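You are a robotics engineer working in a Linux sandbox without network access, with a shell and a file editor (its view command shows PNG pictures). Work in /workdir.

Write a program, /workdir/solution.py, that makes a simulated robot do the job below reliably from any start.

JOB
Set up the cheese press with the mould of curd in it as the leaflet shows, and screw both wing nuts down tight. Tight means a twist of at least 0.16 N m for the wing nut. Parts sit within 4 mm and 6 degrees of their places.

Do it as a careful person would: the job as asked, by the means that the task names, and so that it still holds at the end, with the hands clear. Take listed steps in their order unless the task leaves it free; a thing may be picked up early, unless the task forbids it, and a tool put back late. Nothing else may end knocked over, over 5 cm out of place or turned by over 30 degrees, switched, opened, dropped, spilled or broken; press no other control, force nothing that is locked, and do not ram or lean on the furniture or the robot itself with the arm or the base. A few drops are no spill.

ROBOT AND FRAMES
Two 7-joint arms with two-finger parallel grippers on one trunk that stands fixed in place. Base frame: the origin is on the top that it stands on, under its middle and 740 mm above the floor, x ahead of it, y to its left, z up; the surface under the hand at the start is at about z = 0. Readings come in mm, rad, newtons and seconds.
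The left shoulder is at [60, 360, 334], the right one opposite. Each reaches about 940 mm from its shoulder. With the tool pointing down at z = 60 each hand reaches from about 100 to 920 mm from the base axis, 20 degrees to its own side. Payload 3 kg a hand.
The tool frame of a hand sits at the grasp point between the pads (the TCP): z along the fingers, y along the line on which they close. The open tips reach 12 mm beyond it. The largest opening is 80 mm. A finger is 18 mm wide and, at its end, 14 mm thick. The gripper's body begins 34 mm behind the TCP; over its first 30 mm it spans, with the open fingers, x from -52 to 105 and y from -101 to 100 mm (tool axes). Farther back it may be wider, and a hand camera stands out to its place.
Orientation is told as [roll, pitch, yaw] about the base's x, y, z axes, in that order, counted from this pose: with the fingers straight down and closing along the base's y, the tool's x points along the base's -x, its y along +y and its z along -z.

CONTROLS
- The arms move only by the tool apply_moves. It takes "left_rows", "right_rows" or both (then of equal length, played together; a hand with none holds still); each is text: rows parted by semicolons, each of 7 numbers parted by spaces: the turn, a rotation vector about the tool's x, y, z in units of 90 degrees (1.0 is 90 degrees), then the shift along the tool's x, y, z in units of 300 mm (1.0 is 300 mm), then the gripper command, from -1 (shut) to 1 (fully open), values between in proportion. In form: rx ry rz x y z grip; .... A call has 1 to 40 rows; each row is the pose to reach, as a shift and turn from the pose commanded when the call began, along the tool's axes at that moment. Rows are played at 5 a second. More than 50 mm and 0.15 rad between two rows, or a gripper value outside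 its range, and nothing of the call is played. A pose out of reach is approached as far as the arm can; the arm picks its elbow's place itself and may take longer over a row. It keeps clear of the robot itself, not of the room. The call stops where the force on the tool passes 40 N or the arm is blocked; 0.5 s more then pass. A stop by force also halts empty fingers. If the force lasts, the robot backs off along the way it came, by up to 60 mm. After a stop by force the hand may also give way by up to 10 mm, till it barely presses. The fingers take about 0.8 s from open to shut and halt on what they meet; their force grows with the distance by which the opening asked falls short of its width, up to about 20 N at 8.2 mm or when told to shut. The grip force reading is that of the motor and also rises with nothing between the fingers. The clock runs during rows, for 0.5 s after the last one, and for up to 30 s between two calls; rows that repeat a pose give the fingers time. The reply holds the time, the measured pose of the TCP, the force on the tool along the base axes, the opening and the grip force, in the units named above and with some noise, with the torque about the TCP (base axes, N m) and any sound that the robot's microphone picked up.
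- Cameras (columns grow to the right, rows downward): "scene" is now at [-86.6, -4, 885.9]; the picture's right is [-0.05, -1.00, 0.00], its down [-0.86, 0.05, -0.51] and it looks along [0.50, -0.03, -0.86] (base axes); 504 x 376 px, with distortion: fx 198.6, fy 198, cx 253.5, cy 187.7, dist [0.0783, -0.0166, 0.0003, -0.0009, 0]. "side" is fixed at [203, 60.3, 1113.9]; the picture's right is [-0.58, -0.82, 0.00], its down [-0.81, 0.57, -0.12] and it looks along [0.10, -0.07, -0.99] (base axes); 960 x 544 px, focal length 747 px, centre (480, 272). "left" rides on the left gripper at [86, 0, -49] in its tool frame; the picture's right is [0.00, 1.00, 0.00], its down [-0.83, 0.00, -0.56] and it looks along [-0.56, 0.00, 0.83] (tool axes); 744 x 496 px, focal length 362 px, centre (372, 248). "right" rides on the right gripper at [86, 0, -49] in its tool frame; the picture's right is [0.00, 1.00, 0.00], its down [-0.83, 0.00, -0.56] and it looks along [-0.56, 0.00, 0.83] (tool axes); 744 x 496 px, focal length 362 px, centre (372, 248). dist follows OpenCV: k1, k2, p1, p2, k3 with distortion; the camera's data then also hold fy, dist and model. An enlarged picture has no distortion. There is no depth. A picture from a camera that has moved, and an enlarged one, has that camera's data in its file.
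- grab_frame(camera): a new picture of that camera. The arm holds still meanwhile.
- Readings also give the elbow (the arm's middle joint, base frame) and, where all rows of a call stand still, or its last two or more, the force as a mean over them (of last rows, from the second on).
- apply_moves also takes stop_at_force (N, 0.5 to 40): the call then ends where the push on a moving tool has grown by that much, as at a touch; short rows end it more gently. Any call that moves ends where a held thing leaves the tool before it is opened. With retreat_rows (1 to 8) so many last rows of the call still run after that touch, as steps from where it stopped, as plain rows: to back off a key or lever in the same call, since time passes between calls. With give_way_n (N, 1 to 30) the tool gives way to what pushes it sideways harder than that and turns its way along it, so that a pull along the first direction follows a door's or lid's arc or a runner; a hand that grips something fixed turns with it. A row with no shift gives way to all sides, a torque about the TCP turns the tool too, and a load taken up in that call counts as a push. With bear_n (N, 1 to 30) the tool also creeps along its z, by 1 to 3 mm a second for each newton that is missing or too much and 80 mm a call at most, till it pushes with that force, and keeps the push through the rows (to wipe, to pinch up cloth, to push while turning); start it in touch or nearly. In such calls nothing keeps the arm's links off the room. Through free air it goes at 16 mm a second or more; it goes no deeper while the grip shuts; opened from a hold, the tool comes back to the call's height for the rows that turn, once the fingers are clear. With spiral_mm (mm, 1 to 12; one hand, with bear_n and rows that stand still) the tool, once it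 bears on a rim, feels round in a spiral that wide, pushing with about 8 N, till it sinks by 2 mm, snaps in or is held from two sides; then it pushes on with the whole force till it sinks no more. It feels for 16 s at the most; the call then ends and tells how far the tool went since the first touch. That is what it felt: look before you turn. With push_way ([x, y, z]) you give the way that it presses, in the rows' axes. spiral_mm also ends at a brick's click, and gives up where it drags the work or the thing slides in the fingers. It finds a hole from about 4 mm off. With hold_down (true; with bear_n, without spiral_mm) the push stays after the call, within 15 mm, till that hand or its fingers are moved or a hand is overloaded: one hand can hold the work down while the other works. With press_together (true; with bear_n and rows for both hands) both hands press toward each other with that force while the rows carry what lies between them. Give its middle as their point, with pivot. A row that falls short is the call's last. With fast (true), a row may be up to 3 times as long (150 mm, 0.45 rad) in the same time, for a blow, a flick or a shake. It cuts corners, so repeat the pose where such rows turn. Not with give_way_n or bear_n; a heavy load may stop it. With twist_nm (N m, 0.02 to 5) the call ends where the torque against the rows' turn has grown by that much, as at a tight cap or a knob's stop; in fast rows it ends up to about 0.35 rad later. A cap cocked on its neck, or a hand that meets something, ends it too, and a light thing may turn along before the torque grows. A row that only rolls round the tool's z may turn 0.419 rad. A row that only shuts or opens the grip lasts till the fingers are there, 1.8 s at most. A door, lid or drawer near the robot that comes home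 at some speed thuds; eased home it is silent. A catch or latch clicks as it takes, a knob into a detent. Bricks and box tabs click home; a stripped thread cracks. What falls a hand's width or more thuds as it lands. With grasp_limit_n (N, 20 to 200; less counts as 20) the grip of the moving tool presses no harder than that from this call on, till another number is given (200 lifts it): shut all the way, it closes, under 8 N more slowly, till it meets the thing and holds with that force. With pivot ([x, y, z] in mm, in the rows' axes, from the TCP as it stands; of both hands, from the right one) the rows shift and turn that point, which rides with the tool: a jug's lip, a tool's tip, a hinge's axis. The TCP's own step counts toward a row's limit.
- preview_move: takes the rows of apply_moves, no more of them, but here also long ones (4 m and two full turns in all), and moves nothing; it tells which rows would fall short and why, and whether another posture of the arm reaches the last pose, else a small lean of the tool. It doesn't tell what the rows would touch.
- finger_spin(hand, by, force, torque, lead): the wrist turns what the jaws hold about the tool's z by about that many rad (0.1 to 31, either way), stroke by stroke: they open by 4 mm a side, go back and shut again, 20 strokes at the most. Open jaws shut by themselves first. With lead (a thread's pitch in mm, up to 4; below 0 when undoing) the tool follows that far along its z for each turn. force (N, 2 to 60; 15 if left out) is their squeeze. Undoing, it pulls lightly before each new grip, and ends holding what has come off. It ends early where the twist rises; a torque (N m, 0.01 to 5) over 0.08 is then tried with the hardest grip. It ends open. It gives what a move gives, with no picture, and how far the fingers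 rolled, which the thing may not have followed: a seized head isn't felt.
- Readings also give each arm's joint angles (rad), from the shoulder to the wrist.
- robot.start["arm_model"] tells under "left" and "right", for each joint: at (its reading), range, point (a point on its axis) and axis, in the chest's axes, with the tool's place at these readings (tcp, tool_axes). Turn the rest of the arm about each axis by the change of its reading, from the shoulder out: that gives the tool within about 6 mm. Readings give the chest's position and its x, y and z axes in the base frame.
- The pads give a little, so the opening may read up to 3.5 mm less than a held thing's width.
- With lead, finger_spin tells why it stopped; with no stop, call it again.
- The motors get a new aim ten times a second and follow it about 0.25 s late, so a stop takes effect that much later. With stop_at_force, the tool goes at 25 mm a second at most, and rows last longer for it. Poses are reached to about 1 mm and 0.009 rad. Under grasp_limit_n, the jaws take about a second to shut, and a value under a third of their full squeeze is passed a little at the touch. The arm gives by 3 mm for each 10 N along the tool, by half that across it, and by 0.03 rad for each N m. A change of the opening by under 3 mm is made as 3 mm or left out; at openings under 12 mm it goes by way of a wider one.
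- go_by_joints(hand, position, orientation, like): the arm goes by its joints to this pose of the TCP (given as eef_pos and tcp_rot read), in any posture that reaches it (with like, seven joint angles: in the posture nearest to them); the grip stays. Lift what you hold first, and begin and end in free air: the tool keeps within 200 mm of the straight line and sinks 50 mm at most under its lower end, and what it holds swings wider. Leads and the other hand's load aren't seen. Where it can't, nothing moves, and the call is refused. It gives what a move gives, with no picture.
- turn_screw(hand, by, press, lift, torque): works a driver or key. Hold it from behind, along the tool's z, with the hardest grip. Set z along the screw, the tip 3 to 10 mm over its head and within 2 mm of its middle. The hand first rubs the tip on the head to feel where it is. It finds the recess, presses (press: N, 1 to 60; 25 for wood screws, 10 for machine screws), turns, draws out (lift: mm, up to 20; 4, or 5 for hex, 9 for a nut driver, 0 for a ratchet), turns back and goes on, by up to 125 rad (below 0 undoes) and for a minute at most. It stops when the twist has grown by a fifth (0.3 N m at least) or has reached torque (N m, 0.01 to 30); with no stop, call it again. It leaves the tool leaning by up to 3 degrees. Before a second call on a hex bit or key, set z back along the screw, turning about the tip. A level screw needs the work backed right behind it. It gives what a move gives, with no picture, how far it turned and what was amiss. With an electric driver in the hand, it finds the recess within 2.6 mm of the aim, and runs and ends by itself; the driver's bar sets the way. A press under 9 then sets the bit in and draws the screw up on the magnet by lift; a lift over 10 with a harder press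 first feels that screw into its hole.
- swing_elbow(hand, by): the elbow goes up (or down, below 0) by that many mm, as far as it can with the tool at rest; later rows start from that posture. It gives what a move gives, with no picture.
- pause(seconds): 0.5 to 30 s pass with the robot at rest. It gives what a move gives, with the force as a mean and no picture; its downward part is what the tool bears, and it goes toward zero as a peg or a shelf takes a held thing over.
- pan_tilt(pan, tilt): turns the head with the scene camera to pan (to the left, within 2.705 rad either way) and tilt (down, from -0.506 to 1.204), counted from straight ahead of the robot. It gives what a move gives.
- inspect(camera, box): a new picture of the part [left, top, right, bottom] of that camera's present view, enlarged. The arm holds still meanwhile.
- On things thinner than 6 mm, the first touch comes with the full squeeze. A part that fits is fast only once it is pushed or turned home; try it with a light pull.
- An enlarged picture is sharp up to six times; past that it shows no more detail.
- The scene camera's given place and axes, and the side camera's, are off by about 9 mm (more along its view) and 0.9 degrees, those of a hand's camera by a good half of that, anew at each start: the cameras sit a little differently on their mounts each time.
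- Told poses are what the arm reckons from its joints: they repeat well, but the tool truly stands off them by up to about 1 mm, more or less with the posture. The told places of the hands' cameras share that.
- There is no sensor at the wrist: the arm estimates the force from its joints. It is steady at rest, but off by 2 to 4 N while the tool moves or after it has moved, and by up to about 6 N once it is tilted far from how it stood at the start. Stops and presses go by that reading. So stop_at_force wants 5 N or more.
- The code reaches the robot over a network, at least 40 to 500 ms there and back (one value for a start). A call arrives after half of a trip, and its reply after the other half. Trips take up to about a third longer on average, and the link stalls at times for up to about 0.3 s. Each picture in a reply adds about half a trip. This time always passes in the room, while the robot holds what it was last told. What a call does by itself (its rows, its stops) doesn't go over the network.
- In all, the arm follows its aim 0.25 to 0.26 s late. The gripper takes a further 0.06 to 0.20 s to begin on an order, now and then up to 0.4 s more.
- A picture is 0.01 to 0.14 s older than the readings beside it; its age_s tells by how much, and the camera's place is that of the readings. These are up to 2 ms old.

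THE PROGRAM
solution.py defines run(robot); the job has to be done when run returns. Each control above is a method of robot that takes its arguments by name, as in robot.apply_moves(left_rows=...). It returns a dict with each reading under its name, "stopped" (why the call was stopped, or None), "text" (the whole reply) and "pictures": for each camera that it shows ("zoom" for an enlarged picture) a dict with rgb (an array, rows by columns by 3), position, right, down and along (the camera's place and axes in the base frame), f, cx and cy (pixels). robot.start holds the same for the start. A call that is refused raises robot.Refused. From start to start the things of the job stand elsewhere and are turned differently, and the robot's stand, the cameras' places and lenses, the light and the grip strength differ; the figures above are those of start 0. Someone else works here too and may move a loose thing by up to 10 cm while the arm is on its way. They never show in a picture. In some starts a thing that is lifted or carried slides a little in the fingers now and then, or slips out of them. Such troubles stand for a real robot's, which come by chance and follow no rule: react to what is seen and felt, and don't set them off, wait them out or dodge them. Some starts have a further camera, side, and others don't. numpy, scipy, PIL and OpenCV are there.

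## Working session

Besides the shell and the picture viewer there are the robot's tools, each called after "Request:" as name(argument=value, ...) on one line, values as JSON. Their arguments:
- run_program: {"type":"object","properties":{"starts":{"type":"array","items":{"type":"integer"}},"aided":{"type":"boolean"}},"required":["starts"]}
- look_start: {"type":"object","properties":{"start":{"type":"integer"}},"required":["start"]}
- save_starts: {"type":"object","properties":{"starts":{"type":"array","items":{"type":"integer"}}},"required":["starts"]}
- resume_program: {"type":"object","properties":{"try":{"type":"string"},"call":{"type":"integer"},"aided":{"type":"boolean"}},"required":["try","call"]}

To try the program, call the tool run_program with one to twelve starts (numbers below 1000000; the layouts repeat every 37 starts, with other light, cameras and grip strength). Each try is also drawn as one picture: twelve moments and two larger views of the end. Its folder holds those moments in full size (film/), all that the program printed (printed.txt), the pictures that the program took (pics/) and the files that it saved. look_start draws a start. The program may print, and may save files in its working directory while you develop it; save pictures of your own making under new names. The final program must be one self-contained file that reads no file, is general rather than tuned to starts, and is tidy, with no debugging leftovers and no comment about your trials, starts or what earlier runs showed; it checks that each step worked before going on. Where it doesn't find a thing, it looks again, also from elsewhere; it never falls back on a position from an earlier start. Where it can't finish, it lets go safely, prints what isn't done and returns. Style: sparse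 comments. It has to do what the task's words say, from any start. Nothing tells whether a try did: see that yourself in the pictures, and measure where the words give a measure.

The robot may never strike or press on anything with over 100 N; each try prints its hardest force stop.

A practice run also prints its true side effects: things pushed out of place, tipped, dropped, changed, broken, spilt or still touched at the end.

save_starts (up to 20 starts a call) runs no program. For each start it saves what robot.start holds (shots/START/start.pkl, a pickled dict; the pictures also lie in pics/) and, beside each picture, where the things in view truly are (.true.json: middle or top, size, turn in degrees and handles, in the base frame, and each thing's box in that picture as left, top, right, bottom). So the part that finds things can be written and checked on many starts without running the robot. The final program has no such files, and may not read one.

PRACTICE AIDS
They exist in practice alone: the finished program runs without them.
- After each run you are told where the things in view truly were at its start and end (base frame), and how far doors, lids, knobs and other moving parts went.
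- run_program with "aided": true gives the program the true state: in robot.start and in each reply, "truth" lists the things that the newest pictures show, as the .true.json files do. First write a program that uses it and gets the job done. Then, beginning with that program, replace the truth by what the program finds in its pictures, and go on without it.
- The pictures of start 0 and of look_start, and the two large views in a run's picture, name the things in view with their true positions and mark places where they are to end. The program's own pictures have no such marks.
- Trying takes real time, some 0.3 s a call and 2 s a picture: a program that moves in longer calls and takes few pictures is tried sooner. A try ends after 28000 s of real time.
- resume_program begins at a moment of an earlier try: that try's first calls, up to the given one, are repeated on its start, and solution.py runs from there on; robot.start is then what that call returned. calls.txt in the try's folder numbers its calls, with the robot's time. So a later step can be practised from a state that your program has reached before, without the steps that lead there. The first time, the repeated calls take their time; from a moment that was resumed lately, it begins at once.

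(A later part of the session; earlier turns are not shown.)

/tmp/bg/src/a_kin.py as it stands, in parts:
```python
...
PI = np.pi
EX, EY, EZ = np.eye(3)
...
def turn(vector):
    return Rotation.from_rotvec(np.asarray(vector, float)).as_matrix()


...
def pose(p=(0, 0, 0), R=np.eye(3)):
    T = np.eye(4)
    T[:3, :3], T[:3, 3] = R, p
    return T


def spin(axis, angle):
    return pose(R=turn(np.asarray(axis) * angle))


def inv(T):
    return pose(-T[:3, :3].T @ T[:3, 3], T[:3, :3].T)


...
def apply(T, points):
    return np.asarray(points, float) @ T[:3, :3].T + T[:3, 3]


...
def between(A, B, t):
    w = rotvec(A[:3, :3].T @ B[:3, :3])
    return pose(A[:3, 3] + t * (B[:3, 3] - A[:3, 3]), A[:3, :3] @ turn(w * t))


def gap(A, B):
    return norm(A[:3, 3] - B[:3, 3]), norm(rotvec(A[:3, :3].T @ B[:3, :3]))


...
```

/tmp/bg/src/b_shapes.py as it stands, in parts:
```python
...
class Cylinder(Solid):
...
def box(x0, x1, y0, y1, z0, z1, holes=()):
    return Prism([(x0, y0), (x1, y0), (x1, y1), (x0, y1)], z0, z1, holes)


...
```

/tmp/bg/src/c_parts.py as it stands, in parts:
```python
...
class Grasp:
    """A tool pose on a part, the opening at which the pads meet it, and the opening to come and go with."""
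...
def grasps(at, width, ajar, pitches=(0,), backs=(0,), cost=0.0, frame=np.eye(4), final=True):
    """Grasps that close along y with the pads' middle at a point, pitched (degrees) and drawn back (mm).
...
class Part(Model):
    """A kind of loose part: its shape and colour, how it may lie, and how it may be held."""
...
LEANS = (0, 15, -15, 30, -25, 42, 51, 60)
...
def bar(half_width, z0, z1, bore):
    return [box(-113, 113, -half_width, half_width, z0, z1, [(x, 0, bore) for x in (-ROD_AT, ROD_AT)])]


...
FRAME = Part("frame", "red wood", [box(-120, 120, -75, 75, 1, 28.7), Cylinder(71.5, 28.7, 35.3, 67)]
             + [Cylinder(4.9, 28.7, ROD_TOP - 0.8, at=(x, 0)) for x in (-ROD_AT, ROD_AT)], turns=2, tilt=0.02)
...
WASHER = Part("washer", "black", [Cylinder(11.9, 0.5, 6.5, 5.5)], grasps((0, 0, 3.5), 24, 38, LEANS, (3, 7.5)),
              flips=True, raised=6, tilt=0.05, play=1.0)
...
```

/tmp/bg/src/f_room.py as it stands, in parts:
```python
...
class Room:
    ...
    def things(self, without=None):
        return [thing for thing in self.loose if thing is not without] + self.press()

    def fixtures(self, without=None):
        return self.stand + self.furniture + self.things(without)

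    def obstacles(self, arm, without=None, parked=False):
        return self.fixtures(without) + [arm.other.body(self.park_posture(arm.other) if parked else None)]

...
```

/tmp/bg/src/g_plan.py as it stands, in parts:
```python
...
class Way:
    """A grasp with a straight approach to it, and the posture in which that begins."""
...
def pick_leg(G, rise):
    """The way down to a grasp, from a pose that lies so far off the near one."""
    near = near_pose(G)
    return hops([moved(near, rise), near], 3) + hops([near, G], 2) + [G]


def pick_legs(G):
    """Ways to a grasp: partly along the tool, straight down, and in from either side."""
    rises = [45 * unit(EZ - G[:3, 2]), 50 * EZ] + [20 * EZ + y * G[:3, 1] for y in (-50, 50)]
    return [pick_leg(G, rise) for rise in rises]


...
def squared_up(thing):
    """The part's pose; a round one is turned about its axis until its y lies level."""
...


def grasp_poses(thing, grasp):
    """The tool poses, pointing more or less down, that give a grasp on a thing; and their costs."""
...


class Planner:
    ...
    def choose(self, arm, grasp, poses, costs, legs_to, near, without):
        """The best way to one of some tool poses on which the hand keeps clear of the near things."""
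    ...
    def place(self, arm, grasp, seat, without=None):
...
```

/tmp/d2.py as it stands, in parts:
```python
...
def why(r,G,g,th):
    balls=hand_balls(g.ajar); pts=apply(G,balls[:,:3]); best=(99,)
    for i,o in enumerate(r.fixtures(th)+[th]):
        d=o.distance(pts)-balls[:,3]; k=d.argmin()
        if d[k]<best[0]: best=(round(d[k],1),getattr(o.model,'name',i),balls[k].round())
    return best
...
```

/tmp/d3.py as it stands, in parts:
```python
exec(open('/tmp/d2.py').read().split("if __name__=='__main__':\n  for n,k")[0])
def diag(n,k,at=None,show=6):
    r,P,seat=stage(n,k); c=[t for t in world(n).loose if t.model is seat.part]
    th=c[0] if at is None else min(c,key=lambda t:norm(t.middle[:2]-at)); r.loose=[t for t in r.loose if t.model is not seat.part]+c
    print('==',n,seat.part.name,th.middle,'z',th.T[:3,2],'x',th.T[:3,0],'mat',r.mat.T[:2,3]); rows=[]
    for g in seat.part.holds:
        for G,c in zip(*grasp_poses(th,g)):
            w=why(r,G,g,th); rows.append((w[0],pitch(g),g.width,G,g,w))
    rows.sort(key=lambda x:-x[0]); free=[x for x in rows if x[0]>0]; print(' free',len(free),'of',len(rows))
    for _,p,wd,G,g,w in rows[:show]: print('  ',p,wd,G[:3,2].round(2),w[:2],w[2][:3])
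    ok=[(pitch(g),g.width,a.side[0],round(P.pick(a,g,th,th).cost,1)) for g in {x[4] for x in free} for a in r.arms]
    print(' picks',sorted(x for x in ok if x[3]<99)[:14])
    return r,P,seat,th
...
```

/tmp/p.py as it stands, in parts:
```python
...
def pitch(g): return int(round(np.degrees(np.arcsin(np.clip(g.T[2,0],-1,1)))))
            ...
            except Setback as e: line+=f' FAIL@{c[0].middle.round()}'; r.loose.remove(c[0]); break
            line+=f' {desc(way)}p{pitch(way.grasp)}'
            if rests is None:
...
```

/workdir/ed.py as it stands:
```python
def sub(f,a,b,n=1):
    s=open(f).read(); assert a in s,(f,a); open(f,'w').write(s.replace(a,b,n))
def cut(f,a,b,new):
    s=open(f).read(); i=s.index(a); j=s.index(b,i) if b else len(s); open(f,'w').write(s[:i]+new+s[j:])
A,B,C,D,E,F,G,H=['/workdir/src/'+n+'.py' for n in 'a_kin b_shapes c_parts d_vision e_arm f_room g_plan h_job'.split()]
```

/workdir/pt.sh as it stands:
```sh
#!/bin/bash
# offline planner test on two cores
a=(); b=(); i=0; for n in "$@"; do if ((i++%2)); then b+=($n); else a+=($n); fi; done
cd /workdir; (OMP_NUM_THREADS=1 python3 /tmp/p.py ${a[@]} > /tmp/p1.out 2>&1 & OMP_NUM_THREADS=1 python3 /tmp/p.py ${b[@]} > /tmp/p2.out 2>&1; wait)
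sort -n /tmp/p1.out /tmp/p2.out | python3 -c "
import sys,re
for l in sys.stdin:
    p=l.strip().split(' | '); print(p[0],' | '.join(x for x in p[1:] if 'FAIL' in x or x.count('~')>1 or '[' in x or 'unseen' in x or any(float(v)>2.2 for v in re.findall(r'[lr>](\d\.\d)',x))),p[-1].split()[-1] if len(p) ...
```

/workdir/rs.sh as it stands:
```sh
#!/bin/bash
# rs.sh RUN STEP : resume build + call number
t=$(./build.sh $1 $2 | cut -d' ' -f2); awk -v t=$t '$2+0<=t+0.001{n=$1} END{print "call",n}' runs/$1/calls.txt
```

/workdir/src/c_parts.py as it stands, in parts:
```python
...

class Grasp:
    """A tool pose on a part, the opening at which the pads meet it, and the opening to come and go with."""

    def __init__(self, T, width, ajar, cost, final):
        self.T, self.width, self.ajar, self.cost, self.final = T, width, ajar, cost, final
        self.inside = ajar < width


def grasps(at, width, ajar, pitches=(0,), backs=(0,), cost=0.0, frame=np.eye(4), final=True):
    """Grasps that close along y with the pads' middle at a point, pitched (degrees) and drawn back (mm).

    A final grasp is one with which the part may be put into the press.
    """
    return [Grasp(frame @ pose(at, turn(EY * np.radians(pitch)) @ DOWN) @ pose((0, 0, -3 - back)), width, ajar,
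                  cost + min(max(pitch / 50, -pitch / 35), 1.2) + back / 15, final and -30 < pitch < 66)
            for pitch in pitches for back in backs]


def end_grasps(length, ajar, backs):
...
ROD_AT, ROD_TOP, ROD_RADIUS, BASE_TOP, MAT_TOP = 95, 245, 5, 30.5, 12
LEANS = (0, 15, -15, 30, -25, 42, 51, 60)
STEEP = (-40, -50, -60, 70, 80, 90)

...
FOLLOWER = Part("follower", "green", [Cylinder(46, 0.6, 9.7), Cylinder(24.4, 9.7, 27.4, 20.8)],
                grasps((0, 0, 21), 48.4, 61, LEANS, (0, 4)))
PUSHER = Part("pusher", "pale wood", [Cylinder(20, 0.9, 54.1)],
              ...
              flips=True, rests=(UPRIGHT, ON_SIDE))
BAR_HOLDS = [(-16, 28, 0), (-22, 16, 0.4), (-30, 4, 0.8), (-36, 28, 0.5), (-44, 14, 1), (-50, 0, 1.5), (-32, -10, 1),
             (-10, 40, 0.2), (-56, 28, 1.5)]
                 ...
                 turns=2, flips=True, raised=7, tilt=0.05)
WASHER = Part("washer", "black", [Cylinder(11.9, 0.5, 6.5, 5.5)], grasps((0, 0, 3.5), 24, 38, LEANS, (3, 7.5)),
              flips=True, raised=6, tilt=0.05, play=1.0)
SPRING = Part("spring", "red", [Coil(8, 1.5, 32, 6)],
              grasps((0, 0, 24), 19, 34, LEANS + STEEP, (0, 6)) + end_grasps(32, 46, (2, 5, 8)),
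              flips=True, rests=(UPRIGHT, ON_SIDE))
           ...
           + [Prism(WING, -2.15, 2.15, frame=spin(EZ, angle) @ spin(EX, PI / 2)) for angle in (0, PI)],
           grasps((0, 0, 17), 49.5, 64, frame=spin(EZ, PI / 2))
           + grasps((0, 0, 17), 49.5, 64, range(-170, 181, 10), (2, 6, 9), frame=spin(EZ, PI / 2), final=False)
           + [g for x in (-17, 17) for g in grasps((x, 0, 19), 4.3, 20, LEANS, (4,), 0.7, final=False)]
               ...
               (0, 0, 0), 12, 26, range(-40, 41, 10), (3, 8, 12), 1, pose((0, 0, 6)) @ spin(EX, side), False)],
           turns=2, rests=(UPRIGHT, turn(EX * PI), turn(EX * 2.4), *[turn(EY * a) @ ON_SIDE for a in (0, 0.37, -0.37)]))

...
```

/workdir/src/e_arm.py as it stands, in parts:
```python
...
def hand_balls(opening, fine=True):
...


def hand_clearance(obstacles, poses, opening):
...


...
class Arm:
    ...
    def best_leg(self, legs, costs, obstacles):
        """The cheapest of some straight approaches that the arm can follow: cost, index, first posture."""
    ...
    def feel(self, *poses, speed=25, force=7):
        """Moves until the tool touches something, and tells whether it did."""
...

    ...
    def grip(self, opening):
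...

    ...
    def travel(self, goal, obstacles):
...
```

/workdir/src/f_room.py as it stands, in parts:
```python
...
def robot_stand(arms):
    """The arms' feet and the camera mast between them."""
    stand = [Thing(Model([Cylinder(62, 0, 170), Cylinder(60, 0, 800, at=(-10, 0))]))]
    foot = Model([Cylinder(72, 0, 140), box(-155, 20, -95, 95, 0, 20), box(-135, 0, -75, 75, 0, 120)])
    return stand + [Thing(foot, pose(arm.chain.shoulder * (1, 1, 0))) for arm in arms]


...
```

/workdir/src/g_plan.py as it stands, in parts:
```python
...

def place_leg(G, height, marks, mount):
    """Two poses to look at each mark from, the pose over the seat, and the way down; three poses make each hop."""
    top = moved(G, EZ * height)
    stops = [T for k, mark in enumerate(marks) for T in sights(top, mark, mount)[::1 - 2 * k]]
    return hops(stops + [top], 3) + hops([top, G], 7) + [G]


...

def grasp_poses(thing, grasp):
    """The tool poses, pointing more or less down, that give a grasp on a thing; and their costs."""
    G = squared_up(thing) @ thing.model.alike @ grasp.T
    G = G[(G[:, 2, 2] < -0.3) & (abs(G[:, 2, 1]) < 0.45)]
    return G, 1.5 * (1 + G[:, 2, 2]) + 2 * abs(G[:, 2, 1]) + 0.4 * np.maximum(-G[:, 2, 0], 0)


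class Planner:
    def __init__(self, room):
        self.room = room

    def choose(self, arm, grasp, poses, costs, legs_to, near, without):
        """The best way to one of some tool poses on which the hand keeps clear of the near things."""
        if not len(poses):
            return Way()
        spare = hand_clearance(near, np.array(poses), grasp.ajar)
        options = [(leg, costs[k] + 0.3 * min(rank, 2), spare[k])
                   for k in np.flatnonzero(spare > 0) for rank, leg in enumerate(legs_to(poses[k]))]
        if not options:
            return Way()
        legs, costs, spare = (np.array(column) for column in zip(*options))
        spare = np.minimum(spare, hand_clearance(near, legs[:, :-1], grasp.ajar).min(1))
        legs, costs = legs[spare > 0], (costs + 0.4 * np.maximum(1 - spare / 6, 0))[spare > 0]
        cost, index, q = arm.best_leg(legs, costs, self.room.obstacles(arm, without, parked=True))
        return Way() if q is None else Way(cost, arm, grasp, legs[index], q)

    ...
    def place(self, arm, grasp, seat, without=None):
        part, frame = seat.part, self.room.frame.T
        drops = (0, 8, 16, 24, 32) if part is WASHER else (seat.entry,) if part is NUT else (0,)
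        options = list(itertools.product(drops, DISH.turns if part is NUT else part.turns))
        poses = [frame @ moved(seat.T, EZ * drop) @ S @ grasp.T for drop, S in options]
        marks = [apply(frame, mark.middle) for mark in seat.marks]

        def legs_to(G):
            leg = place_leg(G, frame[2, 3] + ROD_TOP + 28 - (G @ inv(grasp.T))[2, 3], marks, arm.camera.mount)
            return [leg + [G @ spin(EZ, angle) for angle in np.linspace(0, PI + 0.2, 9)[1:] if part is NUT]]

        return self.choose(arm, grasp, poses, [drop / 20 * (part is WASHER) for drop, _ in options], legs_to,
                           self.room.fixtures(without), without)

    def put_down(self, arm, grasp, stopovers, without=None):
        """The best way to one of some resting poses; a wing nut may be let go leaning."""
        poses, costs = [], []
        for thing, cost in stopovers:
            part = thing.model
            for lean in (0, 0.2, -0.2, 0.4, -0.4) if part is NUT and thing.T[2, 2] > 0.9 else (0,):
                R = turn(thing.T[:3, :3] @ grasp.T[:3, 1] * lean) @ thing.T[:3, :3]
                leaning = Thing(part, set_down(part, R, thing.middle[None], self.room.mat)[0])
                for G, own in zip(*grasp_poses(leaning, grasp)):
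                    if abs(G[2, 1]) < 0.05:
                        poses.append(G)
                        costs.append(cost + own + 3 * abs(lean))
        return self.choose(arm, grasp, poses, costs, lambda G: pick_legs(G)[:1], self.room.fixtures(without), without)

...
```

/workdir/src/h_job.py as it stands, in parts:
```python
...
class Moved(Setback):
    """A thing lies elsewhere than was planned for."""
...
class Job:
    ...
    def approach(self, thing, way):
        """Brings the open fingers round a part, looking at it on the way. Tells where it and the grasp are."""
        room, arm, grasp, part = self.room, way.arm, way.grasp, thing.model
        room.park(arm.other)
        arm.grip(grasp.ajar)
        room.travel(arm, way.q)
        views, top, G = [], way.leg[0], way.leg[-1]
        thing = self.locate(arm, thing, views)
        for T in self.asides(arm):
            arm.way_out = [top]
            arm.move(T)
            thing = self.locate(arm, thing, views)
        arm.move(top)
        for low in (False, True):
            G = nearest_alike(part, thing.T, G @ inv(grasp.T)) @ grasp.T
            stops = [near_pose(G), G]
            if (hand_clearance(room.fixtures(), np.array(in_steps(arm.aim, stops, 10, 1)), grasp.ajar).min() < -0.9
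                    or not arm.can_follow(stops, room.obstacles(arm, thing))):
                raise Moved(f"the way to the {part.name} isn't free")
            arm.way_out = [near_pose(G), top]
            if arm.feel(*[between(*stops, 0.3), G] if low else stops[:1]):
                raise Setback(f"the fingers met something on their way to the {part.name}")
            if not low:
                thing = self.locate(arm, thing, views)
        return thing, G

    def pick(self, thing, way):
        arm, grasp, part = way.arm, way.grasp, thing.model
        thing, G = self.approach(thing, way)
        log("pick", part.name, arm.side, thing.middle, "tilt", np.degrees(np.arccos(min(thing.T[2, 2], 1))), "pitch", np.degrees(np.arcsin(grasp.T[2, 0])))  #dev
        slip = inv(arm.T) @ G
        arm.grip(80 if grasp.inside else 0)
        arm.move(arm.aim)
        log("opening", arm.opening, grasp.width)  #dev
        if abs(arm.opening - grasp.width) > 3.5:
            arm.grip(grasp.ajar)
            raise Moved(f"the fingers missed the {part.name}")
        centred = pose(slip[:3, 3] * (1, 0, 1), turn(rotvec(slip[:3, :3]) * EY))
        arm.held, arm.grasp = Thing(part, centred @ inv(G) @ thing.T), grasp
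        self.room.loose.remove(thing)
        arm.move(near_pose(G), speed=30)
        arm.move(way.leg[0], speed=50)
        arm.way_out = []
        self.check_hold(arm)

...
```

Request:
resume_program(try="024_start0", call=323)

```text
start 0: the program ran to its end; ended at 478 s after 41 calls; force stops 0; side effects: none; picture: runs/027_start0/film.png
truly, at the start (base frame, mm): cheese press frame middle [318.0, 40.0, 135.0], turned -90.0 degrees; whey dish middle [305.0, 325.0, 24.0], turned -90.0 degrees; drain plate middle [462.0, 325.0, 23.0], turned -90.0 degrees; mould of curd middle [472.0, -225.0, 55.0], turned -90.0 degrees; round follower middle [285.0, -220.0, 26.0], turned -90.0 degrees; pusher block middle [442.0, -374.0, 40.0], turned 29.0 degrees; wooden press bar middle [380.0, 208.0, 31.0], turned 0.0 degrees; metal top bar middle [380.0, -128.0, 26.0], turned 0.0 degrees; thick washer middle [260.0, -320.0, 24.0], turned -90.0 degrees; thick washer middle [366.0, -320.0, 24.0], turned -90.0 degrees; pressure spring middle [194.0, 180.0, 16.0], turned -24.0 degrees; thick washer middle [313.0, -320.0, 24.0], turned -90.0 degrees; thick washer middle [419.0, -320.0, 24.0], turned -90.0 degrees; pressure spring middle [336.0, 449.0, 28.0], turned -32.0 degrees; wing nut middle [420.0, 427.0, 24.0], turned -90.0 degrees; wing nut middle [490.0, 427.0, 24.0], turned -90.0 degrees
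truly, at the end (base frame, mm): cheese press frame middle [318.0, 40.0, 135.0], turned -90.0 degrees; whey dish middle [317.0, 41.0, 55.0], turned -102.0 degrees; drain plate middle [317.0, 41.0, 59.0], turned -90.0 degrees; mould of curd middle [318.0, 42.0, 98.0], turned -120.0 degrees; round follower middle [317.0, 42.0, 125.0], turned -16.0 degrees; pusher block middle [317.0, 43.0, 148.0], turned -178.0 degrees; wooden press bar middle [318.0, 40.0, 185.0], turned -90.0 degrees; metal top bar middle [380.0, -128.0, 26.0], turned 0.0 degrees; thick washer middle [260.0, -320.0, 24.0], turned -90.0 degrees; thick washer middle [318.0, -55.0, 197.0], turned -112.0 degrees; pressure spring middle [194.0, 180.0, 16.0], turned -24.0 degrees; thick washer middle [313.0, -320.0, 24.0], turned -90.0 degrees; thick washer middle [317.0, 135.0, 197.0], turned -113.0 degrees; pressure spring middle [336.0, 449.0, 28.0], turned -32.0 degrees; wing nut middle [420.0, 427.0, 24.0], turned -90.0 degrees; wing nut middle [490.0, 427.0, 24.0], turned -90.0 degrees
-1.1 0.9 20 rad 120 ould meet the robot's body 6.0 slack 0.13
-1.1 0.65 20 rad 145 ould meet the robot's body 6.0 slack 0.03
-1.1 1.2 60 rad 115 ould meet the robot's body 3.0 slack 0.27
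-1.1 1.2 150 rad 110 ould meet the robot's body 6.0 slack 0.18
-0.75 0.9 20 rad 120 ould meet the robot's body 6.0 slack 0.13
-0.75 0.65 20 rad 145 ould meet the robot's body 7.0 slack 0.03
-0.75 1.2 60 rad 115 ould meet the robot's body 3.0 slack 0.27
-0.75 1.2 150 rad 110 ould meet the robot's body 6.0 slack 0.18
[470]   posture left [-0.31 -0.19 -0.08 -2.27 -0.01  1.38  0.01] got [-0.37 -0.2  -0.03 -2.27 -0.01  1.38  0.01]
-0.4 0.9 20 rad 120 ould meet the robot's body 6.0 slack 0.13
-0.4 0.65 20 rad 145 ould meet the robot's body 6.0 slack 0.03
-0.4 1.2 60 rad 115 ould meet the robot's body 3.0 slack 0.27
-0.4 1.2 150 rad 110 ould meet the robot's body 6.0 slack 0.18
0 0.9 20 rad 120 ould meet the robot's body 4.0 slack 0.13
0 0.65 20 rad 145 ould meet the robot's body 4.0 slack 0.03
0 1.2 60 rad 110 ould meet the robot's body 6.0 slack 0.25
0 1.2 150 rad 110 ould meet the robot's body 4.0 slack 0.18
0.4 0.9 20 rad 115 ould meet the robot's body 6.0 slack 0.12
0.4 0.65 20 rad 140 ould meet the robot's body 6.0 slack 0.02
0.4 1.2 60 rad 110 ould meet the robot's body 4.0 slack 0.26
0.4 1.2 150 rad 105 ould meet the robot's body 7.0 slack 0.17
0.75 0.9 20 rad 110 ould meet the robot's body 8.0 slack 0.11
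0.75 0.65 20 rad 140 ould meet the robot's body 3.0 slack 0.02
0.75 1.2 60 rad 105 ould meet the robot's body 6.0 slack 0.24
0.75 1.2 150 rad 105 ould meet the robot's body 4.0 slack 0.17
1.1 0.9 20 rad 110 ould meet the robot's body 5.0 slack 0.13
1.1 0.65 20 rad 135 ould meet the robot's body 6.0 slack 0.02
1.1 1.2 60 rad 105 ould meet the robot's body 3.0 slack 0.25
1.1 1.2 150 rad 100 ould meet the robot's body 6.0 slack 0.15
```

```bash
cd /workdir && rm extra.py; python3 - <<'X'
from ed import *
sub(F,"Cylinder(72, 0, 140), box(-155, 20, -95, 95, 0, 20), box(-135, 0, -75, 75, 0, 120)","Cylinder(101, 0, 185), box(-155, 20, -95, 95, 0, 120)")
sub(F,'"""The arms\' feet and the camera mast between them."""','"""The arms\' feet, as wide as the robot keeps clear of them, and the camera mast between them."""')
sub(C,"42, 51, 60)","42, 51, 58)")
X
cat > /tmp/d4.py <<'E'
exec(open('/tmp/d3.py').read().split("if __name__=='__main__':\n    diag")[0])
for a in eval(sys.argv[1]): diag(*a)
E
OMP_NUM_THREADS=1 python3 /tmp/d4.py "[(9,8,(265,433),3),(9,13,(367,417),3),(10,13,(495,372),3),(25,13,(425,421),3),(34,13,(381,368),3),(5,10,None,0),(17,8,(177,407),3),(13,3,None,2),(1,8,(197,439),2),(6,8,(193,282),2)]" 2>&1 | sed 's/np.float64//g'
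```

```text
== 9 spring [265. 433.  10.] z [-1.  0.  0.] x [-0.  0. -1.] mat [330. -10.]
 free 44 of 246
   0 32 [ 0.  0. -1.] ((5.8), 'spring') [-9. 23. 12.]
   0 32 [-0. -0. -1.] ((5.8), 'spring') [-9. 23. 12.]
   0 32 [ 0.    0.13 -0.99] ((5.8), 'spring') [-9. 23. 12.]
 picks [(0, 32, 'l', (1.4)), (0, 32, 'l', (1.5)), (0, 32, 'l', (1.6)), (0, 32, 'l', (1.8)), (0, 32, 'l', (2.0)), (0, 32, 'l', (2.0)), (0, 32, 'r', (1.8)), (0, 32, 'r', (1.9)), (0, 32, 'r', (1.9)), (0, 32, 'r', (1.9))]
== 9 wing nut [367. 417.  10.] z [ 0.292 -0.956  0.   ] x [ 0.892  0.273 -0.362] mat [330. -10.]
 free 0 of 144
   0 12 [-0.02 -0.01 -1.  ] ((-0.4), 5) [ 9. 18. 12.]
   0 12 [-0.02 -0.01 -1.  ] ((-0.4), 5) [ -9. -18.  12.]
   0 12 [ 0.15  0.04 -0.99] ((-1.6), 5) [-9. 13. 12.]
 picks []
== 10 wing nut [495. 372.  11.] z [-0.196  0.569 -0.799] x [-0.946 -0.326  0.   ] mat [380. -60.]
 free 0 of 84
   -70 49.5 [ 0.18 -0.51 -0.84] ((-18.0), 4) [  0. -82. -54.]
   70 49.5 [ 0.18 -0.51 -0.84] ((-18.0), 4) [  0.  82. -54.]
   -80 49.5 [ 0.22 -0.64 -0.73] ((-18.2), 4) [  0. -82. -54.]
 picks []
== 25 wing nut [425. 421.  11.] z [ 1. -0.  0.] x [ 0.     0.932 -0.362] mat [330. -10.]
 free 0 of 144
   0 12 [-0.   -0.02 -1.  ] ((-2.6), 4) [  0.  82. -54.]
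   0 12 [-0.   -0.02 -1.  ] ((-2.6), 4) [  0. -82. -54.]
   0 12 [ 0.    0.15 -0.99] ((-2.9), 4) [  0.  82. -54.]
 picks []
== 34 wing nut [381. 368.  10.] z [ 0.242 -0.97   0.   ] x [ 0.905  0.226 -0.362] mat [380. -60.]
 free 0 of 144
   0 12 [-0.02 -0.01 -1.  ] ((-0.4), 5) [ 9. 18. 12.]
   0 12 [-0.02 -0.01 -1.  ] ((-0.4), 5) [ -9. -18.  12.]
   0 12 [ 0.15  0.04 -0.99] ((-1.6), 5) [-9. 13. 12.]
 picks []
== 5 metal bar [ 380. -128.   26.] z [0. 0. 1.] x [1. 0. 0.] mat [380.  40.]
 free 5 of 44
 picks []
== 17 spring [177. 407.  16.] z [0. 0. 1.] x [ 0.588 -0.809  0.   ] mat [367. 135.]
 free 0 of 576
   51 19 [-0.32 -0.71 -0.63] ((-1.8), 1) [ 9. 31. 12.]
   51 19 [-0.77  0.12 -0.63] ((-1.9), 1) [ 90.   0. -56.]
   51 19 [-0.49 -0.6  -0.63] ((-2.0), 1) [ 90.   0. -56.]
 picks []
== 13 follower [ 186. -354.   20.] z [-0.156  0.     0.988] x [ 0.954 -0.259  0.151] mat [ 380. -110.]
 free 0 of 384
   58 48.4 [-0.75  0.   -0.66] ((-9.3), 2) [ 90.   0. -56.]
   58 48.4 [-0.73 -0.22 -0.65] ((-9.5), 2) [ 90.   0. -56.]
 picks []
== 1 spring [197. 439.  10.] z [-0.07  -0.998  0.   ] x [-0. -0. -1.] mat [380.  40.]
 free 6 of 246
   0 32 [-0.13  0.01 -0.99] ((5.8), 'spring') [ 0. 23.  3.]
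   0 32 [-0.13  0.01 -0.99] ((3.7), 3) [  9. -23.  12.]
 picks [(0, 32, 'l', (2.1)), (0, 32, 'l', (2.2)), (0, 32, 'l', (2.4))]
== 6 spring [193. 282.  10.] z [-0.017 -1.     0.   ] x [-0. -0. -1.] mat [380. 140.]
 free 4 of 246
   0 32 [-0.13  0.   -0.99] ((5.8), 'spring') [-9. 23. 12.]
   0 32 [-0.13  0.   -0.99] ((3.7), 3) [  9. -23.  12.]
 picks [(0, 32, 'r', (2.5)), (0, 32, 'r', (2.6)), (0, 32, 'r', (2.6))]
```

```bash
cd /workdir && python3 - <<'X'
from ed import *
sub(F,"Cylinder(101, 0, 185), box(","Cylinder(101, 0, 85), Cylinder(91, 0, 185), box(")
cut(C,"class Grasp","def grasps",'''class Grasp:
    """A tool pose on a part, the opening at which the pads meet it, and the opening to come and go with.

    Where room is short the hand comes shifted or rolled, and the closing fingers draw the part into place.
    """

    def __init__(self, T, width, ajar, cost, final, shift=0, roll=0):
        self.T, self.width, self.ajar, self.cost, self.final = T, width, ajar, cost, final
        self.inside = ajar < width
        self.entry, self.wide = T @ pose((0, shift, 0), turn(EX * roll)), min(ajar + 2 * abs(shift), 80)


def askew(holds, shift, roll=0):
    return [Grasp(g.T, g.width, g.ajar, g.cost + 1.5, g.final, side * shift, side * roll)
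            for g in holds for side in (1, -1)]


''')
sub(C,"final and -30 < pitch < 66)","final and -52 < pitch < 72)")
sub(C,"STEEP = (-40, -50, -60, 70, 80, 90)","STEEP = (-40, -50, -60, 66, 78, 90)")
sub(C,"48.4, 61, LEANS, (0, 4))","48.4, 61, LEANS + (62,), (0, 4, 8))")
cut(C,"BAR_HOLDS =","WASHER =",'''def bar_holds(z, width, backs):
    """Grasps toward one end of a bar, so that the camera sees the hole there; and some in its middle."""
    spots = [(-14, 28, 0), (-10, 40, 0.2), (-19, 16, 0.4), (-26, 4, 0.8), (-30, -10, 1), (-34, 28, 0.6), (-42, 14, 1.2),
             (-48, 0, 1.8), (-52, 28, 1.8)]
    holds = [g for x, pitch, cost in spots for g in grasps((x, 0, z), width, width + 14, (pitch,), backs, cost)]
    holds += grasps((0, 0, z), width, width + 14, LEANS[:4], backs, final=False)
    return holds + askew(holds, 13)


def nut_holds():
    """By the wings' tips, by one wing, or by the two faces of the hub."""
    tips = grasps((0, 0, 17), 49.5, 64, range(-170, 181, 10), (2, 6, 9), frame=spin(EZ, PI / 2), final=False)
    wing = [g for x in (-17, 17) for g in grasps((x, 0, 19), 4.3, 20, LEANS, (4,), 0.7, final=False)]
    faces = [g for side in (PI / 2, -PI / 2) for g in grasps(
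        (0, 0, 0), 12, 26, range(-40, 41, 10), (3, 8, 13.5), 1, pose((0, 0, 6)) @ spin(EX, side), False)]
    return (grasps((0, 0, 17), 49.5, 64, frame=spin(EZ, PI / 2)) + tips + wing + faces
            + askew(tips[2::3], 7, 0.17) + askew(faces, 12))


WOODEN_BAR = Part("wooden bar", "pale wood", bar(20, 0.3, 17.7, 5.7), bar_holds(13, 40, (0,)),
                  turns=2, flips=True, raised=7, tilt=0.05)
METAL_BAR = Part("metal bar", "steel", bar(14.1, 0.4, 7.6, 5.9), bar_holds(4, 28, (2, 8)),
                 turns=2, flips=True, raised=7, tilt=0.05)
''')
cut(C,"           grasps((0, 0, 17), 49.5, 64, frame=spin(EZ, PI / 2))\n           +","           turns=2, rests","           nut_holds(),\n")
sub(C,"grasps((0, 0, 24), 19, 34,","grasps((0, 0, 25), 19, 34,")
sub(G,'''def grasp_poses(thing, grasp):
    """The tool poses, pointing more or less down, that give a grasp on a thing; and their costs."""
    G = squared_up(thing) @ thing.model.alike @ grasp.T''','''def grasp_poses(thing, T):
    """The tool poses, pointing more or less down, that stand to a thing as T does; and their costs."""
    G = squared_up(thing) @ thing.model.alike @ T''')
cut(G,"    def choose","    def place",'''    def choose(self, arm, grasp, opening, poses, costs, legs_to, near, without):
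        """The best way to one of some tool poses on which the hand keeps clear of the near things."""
        if not len(poses):
            return Way()
        spare = hand_clearance(near, np.array(poses), opening)
        for other, G in self.tried:
            spare[(other is arm) & (abs(np.array(poses) - G)[:, :3] < (0.2, 0.2, 0.2, 10)).all((1, 2))] = 0
        options = [(leg, costs[k] + 0.3 * min(rank, 2), spare[k])
                   for k in np.flatnonzero(spare > 0) for rank, leg in enumerate(legs_to(poses[k]))]
        if not options:
            return Way()
        legs, costs, spare = (np.array(column) for column in zip(*options))
        spare = np.minimum(spare, hand_clearance(near, legs[:, :-1], opening).min(1))
        legs, costs = legs[spare > 0], (costs + 0.4 * np.maximum(1 - spare / 6, 0))[spare > 0]
        cost, index, q = arm.best_leg(legs, costs, self.room.obstacles(arm, without, parked=True))
        return Way() if q is None else Way(cost, arm, grasp, legs[index], q)

    def pick(self, arm, grasp, thing, without):
        room = self.room
        inside = (abs(apply(room.frame.back, thing.middle)[:2]) < FRAME.high[:2]).all()
        rise = EZ * max(room.frame.high[2] - thing.low[2], 55)
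        legs_to = (lambda G: [pick_leg(G, rise)]) if inside else pick_legs
        return self.choose(arm, grasp, grasp.wide, *grasp_poses(thing, grasp.entry), legs_to,
                           room.fixtures(without) + [thing], without)

''')
sub(G,"        self.room = room\n","        self.room, self.tried = room, []\n")
sub(G,"self.choose(arm, grasp, poses, [drop / 20 * (part is WASHER) for drop, _ in options], legs_to,\n                           self.room","self.choose(arm, grasp, grasp.ajar, poses, [drop / 20 * (part is WASHER) for drop, _ in options],\n                           legs_to, self.room")
sub(G,"grasp_poses(leaning, grasp))","grasp_poses(leaning, grasp.T))")
sub(G,"abs(G[2, 1]) < 0.05","abs(G[2, 1]) < 0.08")
sub(G,"self.choose(arm, grasp, poses, costs, lambda G: pick_legs(G)[:1], self.room","self.choose(arm, grasp, grasp.ajar, poses, costs, lambda G: pick_legs(G)[:1],\n                           self.room")
sub(H,"        arm.grip(grasp.ajar)\n        room.travel(arm, way.q)","        arm.grip(grasp.wide)\n        room.travel(arm, way.q)")
sub(H,"G @ inv(grasp.T)) @ grasp.T\n            stops","G @ inv(grasp.entry)) @ grasp.entry\n            stops")
sub(H,"10, 1)), grasp.ajar).min()","10, 1)), grasp.wide).min()")
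sub(H,"if arm.feel(*[between(*stops, 0.3), G] if low else stops[:1]):","if arm.feel(*stops[:1 + low]) and gap(arm.T, stops[low])[0] > 2.5:")
sub(H,'''            arm.grip(grasp.ajar)
            raise Moved(f"the fingers missed''','''            arm.grip(grasp.wide)
            raise Moved(f"the fingers missed''')
sub(H,"centred @ inv(G) @ thing.T), grasp","centred @ inv(grasp.T) @ grasp.entry @ inv(G) @ thing.T), grasp")
sub('/tmp/d3.py',"grasp_poses(th,g)","grasp_poses(th,g.entry)"); sub('/tmp/d2.py',"hand_balls(g.ajar)","hand_balls(g.wide)")
sub('/tmp/p.py',"p{pitch(way.grasp)}'","p{pitch(way.grasp)}'+'S'*(way.grasp.wide!=way.grasp.ajar)")
X
(nohup ./pt.sh 1 5 6 9 10 13 17 25 34 26 12 20 > /tmp/pt.out 2>&1 &); ./rs.sh 024_start0 8
```

```text
call 323
```

Request:
resume_program(try="024_start0", call=323)

```text
start 0: the program crashed; ended at 745 s after 243 calls; force stops 0; side effects: press nut1 is still touched; picture: runs/028_start0/film.png
truly, at the start (base frame, mm): cheese press frame middle [318.0, 40.0, 135.0], turned -90.0 degrees; whey dish middle [305.0, 325.0, 24.0], turned -90.0 degrees; drain plate middle [462.0, 325.0, 23.0], turned -90.0 degrees; mould of curd middle [472.0, -225.0, 55.0], turned -90.0 degrees; round follower middle [285.0, -220.0, 26.0], turned -90.0 degrees; pusher block middle [442.0, -374.0, 40.0], turned 29.0 degrees; wooden press bar middle [380.0, 208.0, 31.0], turned 0.0 degrees; metal top bar middle [380.0, -128.0, 26.0], turned 0.0 degrees; thick washer middle [260.0, -320.0, 24.0], turned -90.0 degrees; thick washer middle [366.0, -320.0, 24.0], turned -90.0 degrees; pressure spring middle [194.0, 180.0, 16.0], turned -24.0 degrees; thick washer middle [313.0, -320.0, 24.0], turned -90.0 degrees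; thick washer middle [419.0, -320.0, 24.0], turned -90.0 degrees; pressure spring middle [336.0, 449.0, 28.0], turned -32.0 degrees; wing nut middle [420.0, 427.0, 24.0], turned -90.0 degrees; wing nut middle [490.0, 427.0, 24.0], turned -90.0 degrees
truly, at the end (base frame, mm): cheese press frame middle [318.0, 40.0, 135.0], turned -90.0 degrees; whey dish middle [317.0, 41.0, 55.0], turned -102.0 degrees; drain plate middle [317.0, 41.0, 59.0], turned -90.0 degrees; mould of curd middle [318.0, 42.0, 98.0], turned -120.0 degrees; round follower middle [317.0, 43.0, 125.0], turned -16.0 degrees; pusher block middle [317.0, 44.0, 148.0], turned -178.0 degrees; wooden press bar middle [318.0, 40.0, 185.0], turned -90.0 degrees; metal top bar middle [318.0, 41.0, 237.0], turned 90.0 degrees; thick washer middle [318.0, -55.0, 244.0], turned -22.0 degrees; thick washer middle [318.0, -55.0, 197.0], turned -112.0 degrees; pressure spring middle [318.0, 135.0, 217.0], turned -17.0 degrees; thick washer middle [318.0, 135.0, 244.0], turned -150.0 degrees; thick washer middle [317.0, 135.0, 197.0], turned -114.0 degrees; pressure spring middle [319.0, -54.0, 217.0], turned 153.0 degrees; wing nut middle [420.0, 427.0, 24.0], turned -90.0 degrees; wing nut middle [318.0, 135.0, 281.0], turned -120.0 degrees
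.01  0.   -0.03 -0.04 -0.  ]
[660] entry 0 [0. 0. 0.] -7.94 False
[660]   s43 hold 0.52/62 0.52 [ 0.02  0.01 -0.01 -0.02 -0.01 -0.  ]
[663]   stop apply_moves the force on the tool changed by as much as was as [ 2.  -0.8  0.9]
[663] height washer -0.11 entry 15.32 drop 0.00
[668]   s44 seated 0.65/136 0.57 [-0.1  -0.01 -0.76 -0.03 -0.08  0.  ]
[668] === STEP 12 washer
[675]   s45 locate 0.80/85 0.71
[677]   s46 locate 0.80/85 0.55
[678]   s47 locate 0.81/85 0.77
[682]   s48 locate 0.76/83 0.69
[685] pick washer left [ 260.32 -320.86   24.89] tilt 0.00 pitch -15.00
[687] opening 22.10 24
[690]   s49 hold 0.58/57 0.58 [ 0.38  0.61 -0.26 -0.2  -0.89  0.05]
[695]   s50 press 0.49/122 [ 0.23  0.21 -0.    0.    0.   -0.07]
[698]   s51 hold 0.63/58 0.63 [ 0.    0.05 -0.08 -0.02  0.08  0.01]
[698]   s52 guide 0.58/308 [-0.39 -0.21  1.12  0.   -0.   -0.  ]
[701]   s53 hold 0.62/58 0.62 [ 0.07  0.01 -0.04  0.01  0.04 -0.  ]
[704] entry 0 [0. 0. 0.] -7.69 False
[704]   s54 hold 0.58/58 0.58 [ 0.17 -0.01 -0.09 -0.01 -0.06  0.  ]
[707] height washer -2.52 entry 15.32 drop 0.00
[712]   s55 seated 0.77/132 0.70 [-0.09  0.76 -1.1  -0.03 -0.08  0.  ]
[712] === STEP 13 wing nut
[717]   posture left [-0.62 -0.03  0.27 -2.37  0.04  2.65  0.14] got [-0.49 -0.03  0.14 -2.37  0.03  2.66  0.15]
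[719]   s56 locate 0.64/95 0.60
[721]   s57 locate 0.66/101 0.61
[723]   s58 locate 0.67/101 0.62
[727]   s59 locate 0.63/93 0.59
[730] pick wing nut left [490.84 427.53  24.55] tilt 0.00 pitch 0.00
[732] opening 49.50 49.50
[735]   s60 hold 0.57/87 0.57 [-0.31  0.58 -0.41  0.66 -0.08 -0.06]
[738]   s61 press 0.56/461 [-0.52 -0.02 -0.   -0.   -0.    0.01]
[742]   s62 hold 0.59/87 0.59 [ 0.1  -0.01 -0.03 -0.01 -0.3  -0.02]
[742]   s63 guide 0.56/265 [-0.01  0.66  0.91  0.   -0.   -0.  ]
[744]   s64 hold 0.58/87 0.58 [ 0.05  0.01 -0.03 -0.01 -0.08  0.03]
Traceback (most recent call last):
  File "solution.py", line 1930, in run
    dev_job(robot).run()  #dev
    ~~~~~~~~~~~~~~~~~~^^
  File "solution.py", line 1926, in run
    self.do_step(index)
    ~~~~~~~~~~~~^^^^^^^
  File "solution.py", line 1912, in do_step
    return self.install(way.arm, seat)
           ~~~~~~~~~~~~^^^^^^^^^^^^^^^
  File "solution.py", line 1876, in install
    raise Failed("nut")
<run_path>.Failed: nut
```

```bash
cd /workdir && grep -E "STEP|entry|hold|height|stop|pick|opening|seated|SETB" runs/028_start0/printed.txt | cut -c1-150 | head -36; tail -3 runs/028_start0/calls.txt; cat /tmp/pt.out
```

```text
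[455] === STEP 8 spring
[472] pick spring right [194.68 179.58  18.13] tilt 0.00 pitch 0.00
[474] opening 19.10 19
[477]   s5 hold 0.34/267 0.34 [ 0.61  0.27  0.04 -0.11 -0.09  0.  ]
[484]   s7 hold 0.38/270 0.38 [ 0.44  0.12 -0.13  0.05 -0.24  0.01]
[487]   s9 hold 0.42/269 0.42 [ 0.34  0.04 -0.15  0.04 -0.24  0.01]
[491] entry 0 [0. 0. 0.] -7.86 False
[491]   s10 hold 0.41/270 0.41 [ 0.29  0.03 -0.14  0.02  0.09  0.01]
[496]   stop apply_moves the force on the tool changed by as much as was as [ 0.8 -0.9  1.3]
[496] height spring -2.79 entry 55.32 drop 0.00
[501]   s11 seated 0.44/320 0.38 [ 0.17  1.48 -2.95 -0.03 -0.08  0.  ]
[501] === STEP 9 spring
[525] pick spring left [336.03 448.8   30.53] tilt 0.00 pitch 15.00
[527] opening 19.50 19
[530]   s16 hold 0.45/262 0.45 [ 0.53  0.5   0.07 -0.01  0.15 -0.  ]
[540]   s18 hold 0.43/264 0.43 [ 0.11 -0.06 -0.21  0.1   0.06  0.04]
[544]   s20 hold 0.43/263 0.43 [ 0.22 -0.01 -0.15  0.07  0.02  0.03]
[548] entry 0 [0. 0. 0.] -7.90 False
[548]   s21 hold 0.44/262 0.44 [ 0.12  0.03 -0.11  0.03  0.07  0.01]
[552]   stop apply_moves the force on the tool changed by as much as was as [2.1 0.1 3. ]
[552] height spring -3.04 entry 55.32 drop 0.01
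[558]   s22 seated 0.43/326 0.33 [ 0.54 -1.16 -2.49  0.04 -0.09 90.  ]
[558] === STEP 10 metal bar
[579] pick metal bar right [ 379.92 -128.46   25.28] tilt 0.00 pitch 28.00
[582] opening 27.70 28
[585]   s27 hold 0.74/52 0.74 [ 0.5   0.44  0.08 -0.07 -0.32  0.28]
[598]   s29 hold 0.56/55 0.56 [-0.29  1.11  0.06  0.54 -0.11 -0.58]
[602]   s31 hold 0.66/55 0.51 [-1.89 -1.18  4.53 -0.76  2.24  0.43]
[607] entry 0 [0. 0. 0.] -13.77 False
[607]   s32 hold 0.62/55 0.62 [-0.01  0.07  0.07 -0.01  0.27 -0.05]
[610]   stop apply_moves the force on the tool changed by as much as was as [0.6 0.6 1.4]
[610] height metal bar -1.40 entry 23.32 drop -0.00
[615]   s33 seated 0.70/133 0.48 [ 0.47  0.13 -2.4  -0.03 -0.08 -0.  ]
[615] === STEP 11 washer
[639] pick washer left [ 313.3  -319.65   24.74] tilt 0.00 pitch 0.00
[641] opening 22.40 24
564 743.2 s apply_moves
565 744.5 s apply_moves
566 744.6 s inspect
1   36
5   29
6  spri r2.5p0~90 r1.0p66>0.6 57
9  wing l1.9p0~90 l1.3p-40~11 l0.4p0>1.2 [19s] 57 57
10  wing FAIL@[495. 372.  11.] 41 41
12   27
13  foll l2.6p58~0 l0.5p0>0.7 | wing l1.3p0~90 l1.3p-40~11 l1.0p0>0.3 [18s] 44 44
17   33
20  wing l0.6p0~90 l1.2p60~11 l0.9p0>0.3 [26s] | wing l0.8p0~90 l1.3p-40~11 l0.5p0>0.5 [20s] 74 74
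25  wing l1.0p0S~90 l1.1p-50~23 l0.4p0>0.5 [17s] 56 56
26  spri FAIL@[143. 428.  16.] | wash r2.5p-15>0.9d0 44
34  wash r2.3p0>0.7d0 | wing l1.8p0~90 l1.3p-40~11 l0.7p0>0.4 [19s] | wing l1.7p0~90 l1.3p-40~11 l1.1p0>0.3 53 53
```

View /workdir/runs/028_start0/s064.jpg

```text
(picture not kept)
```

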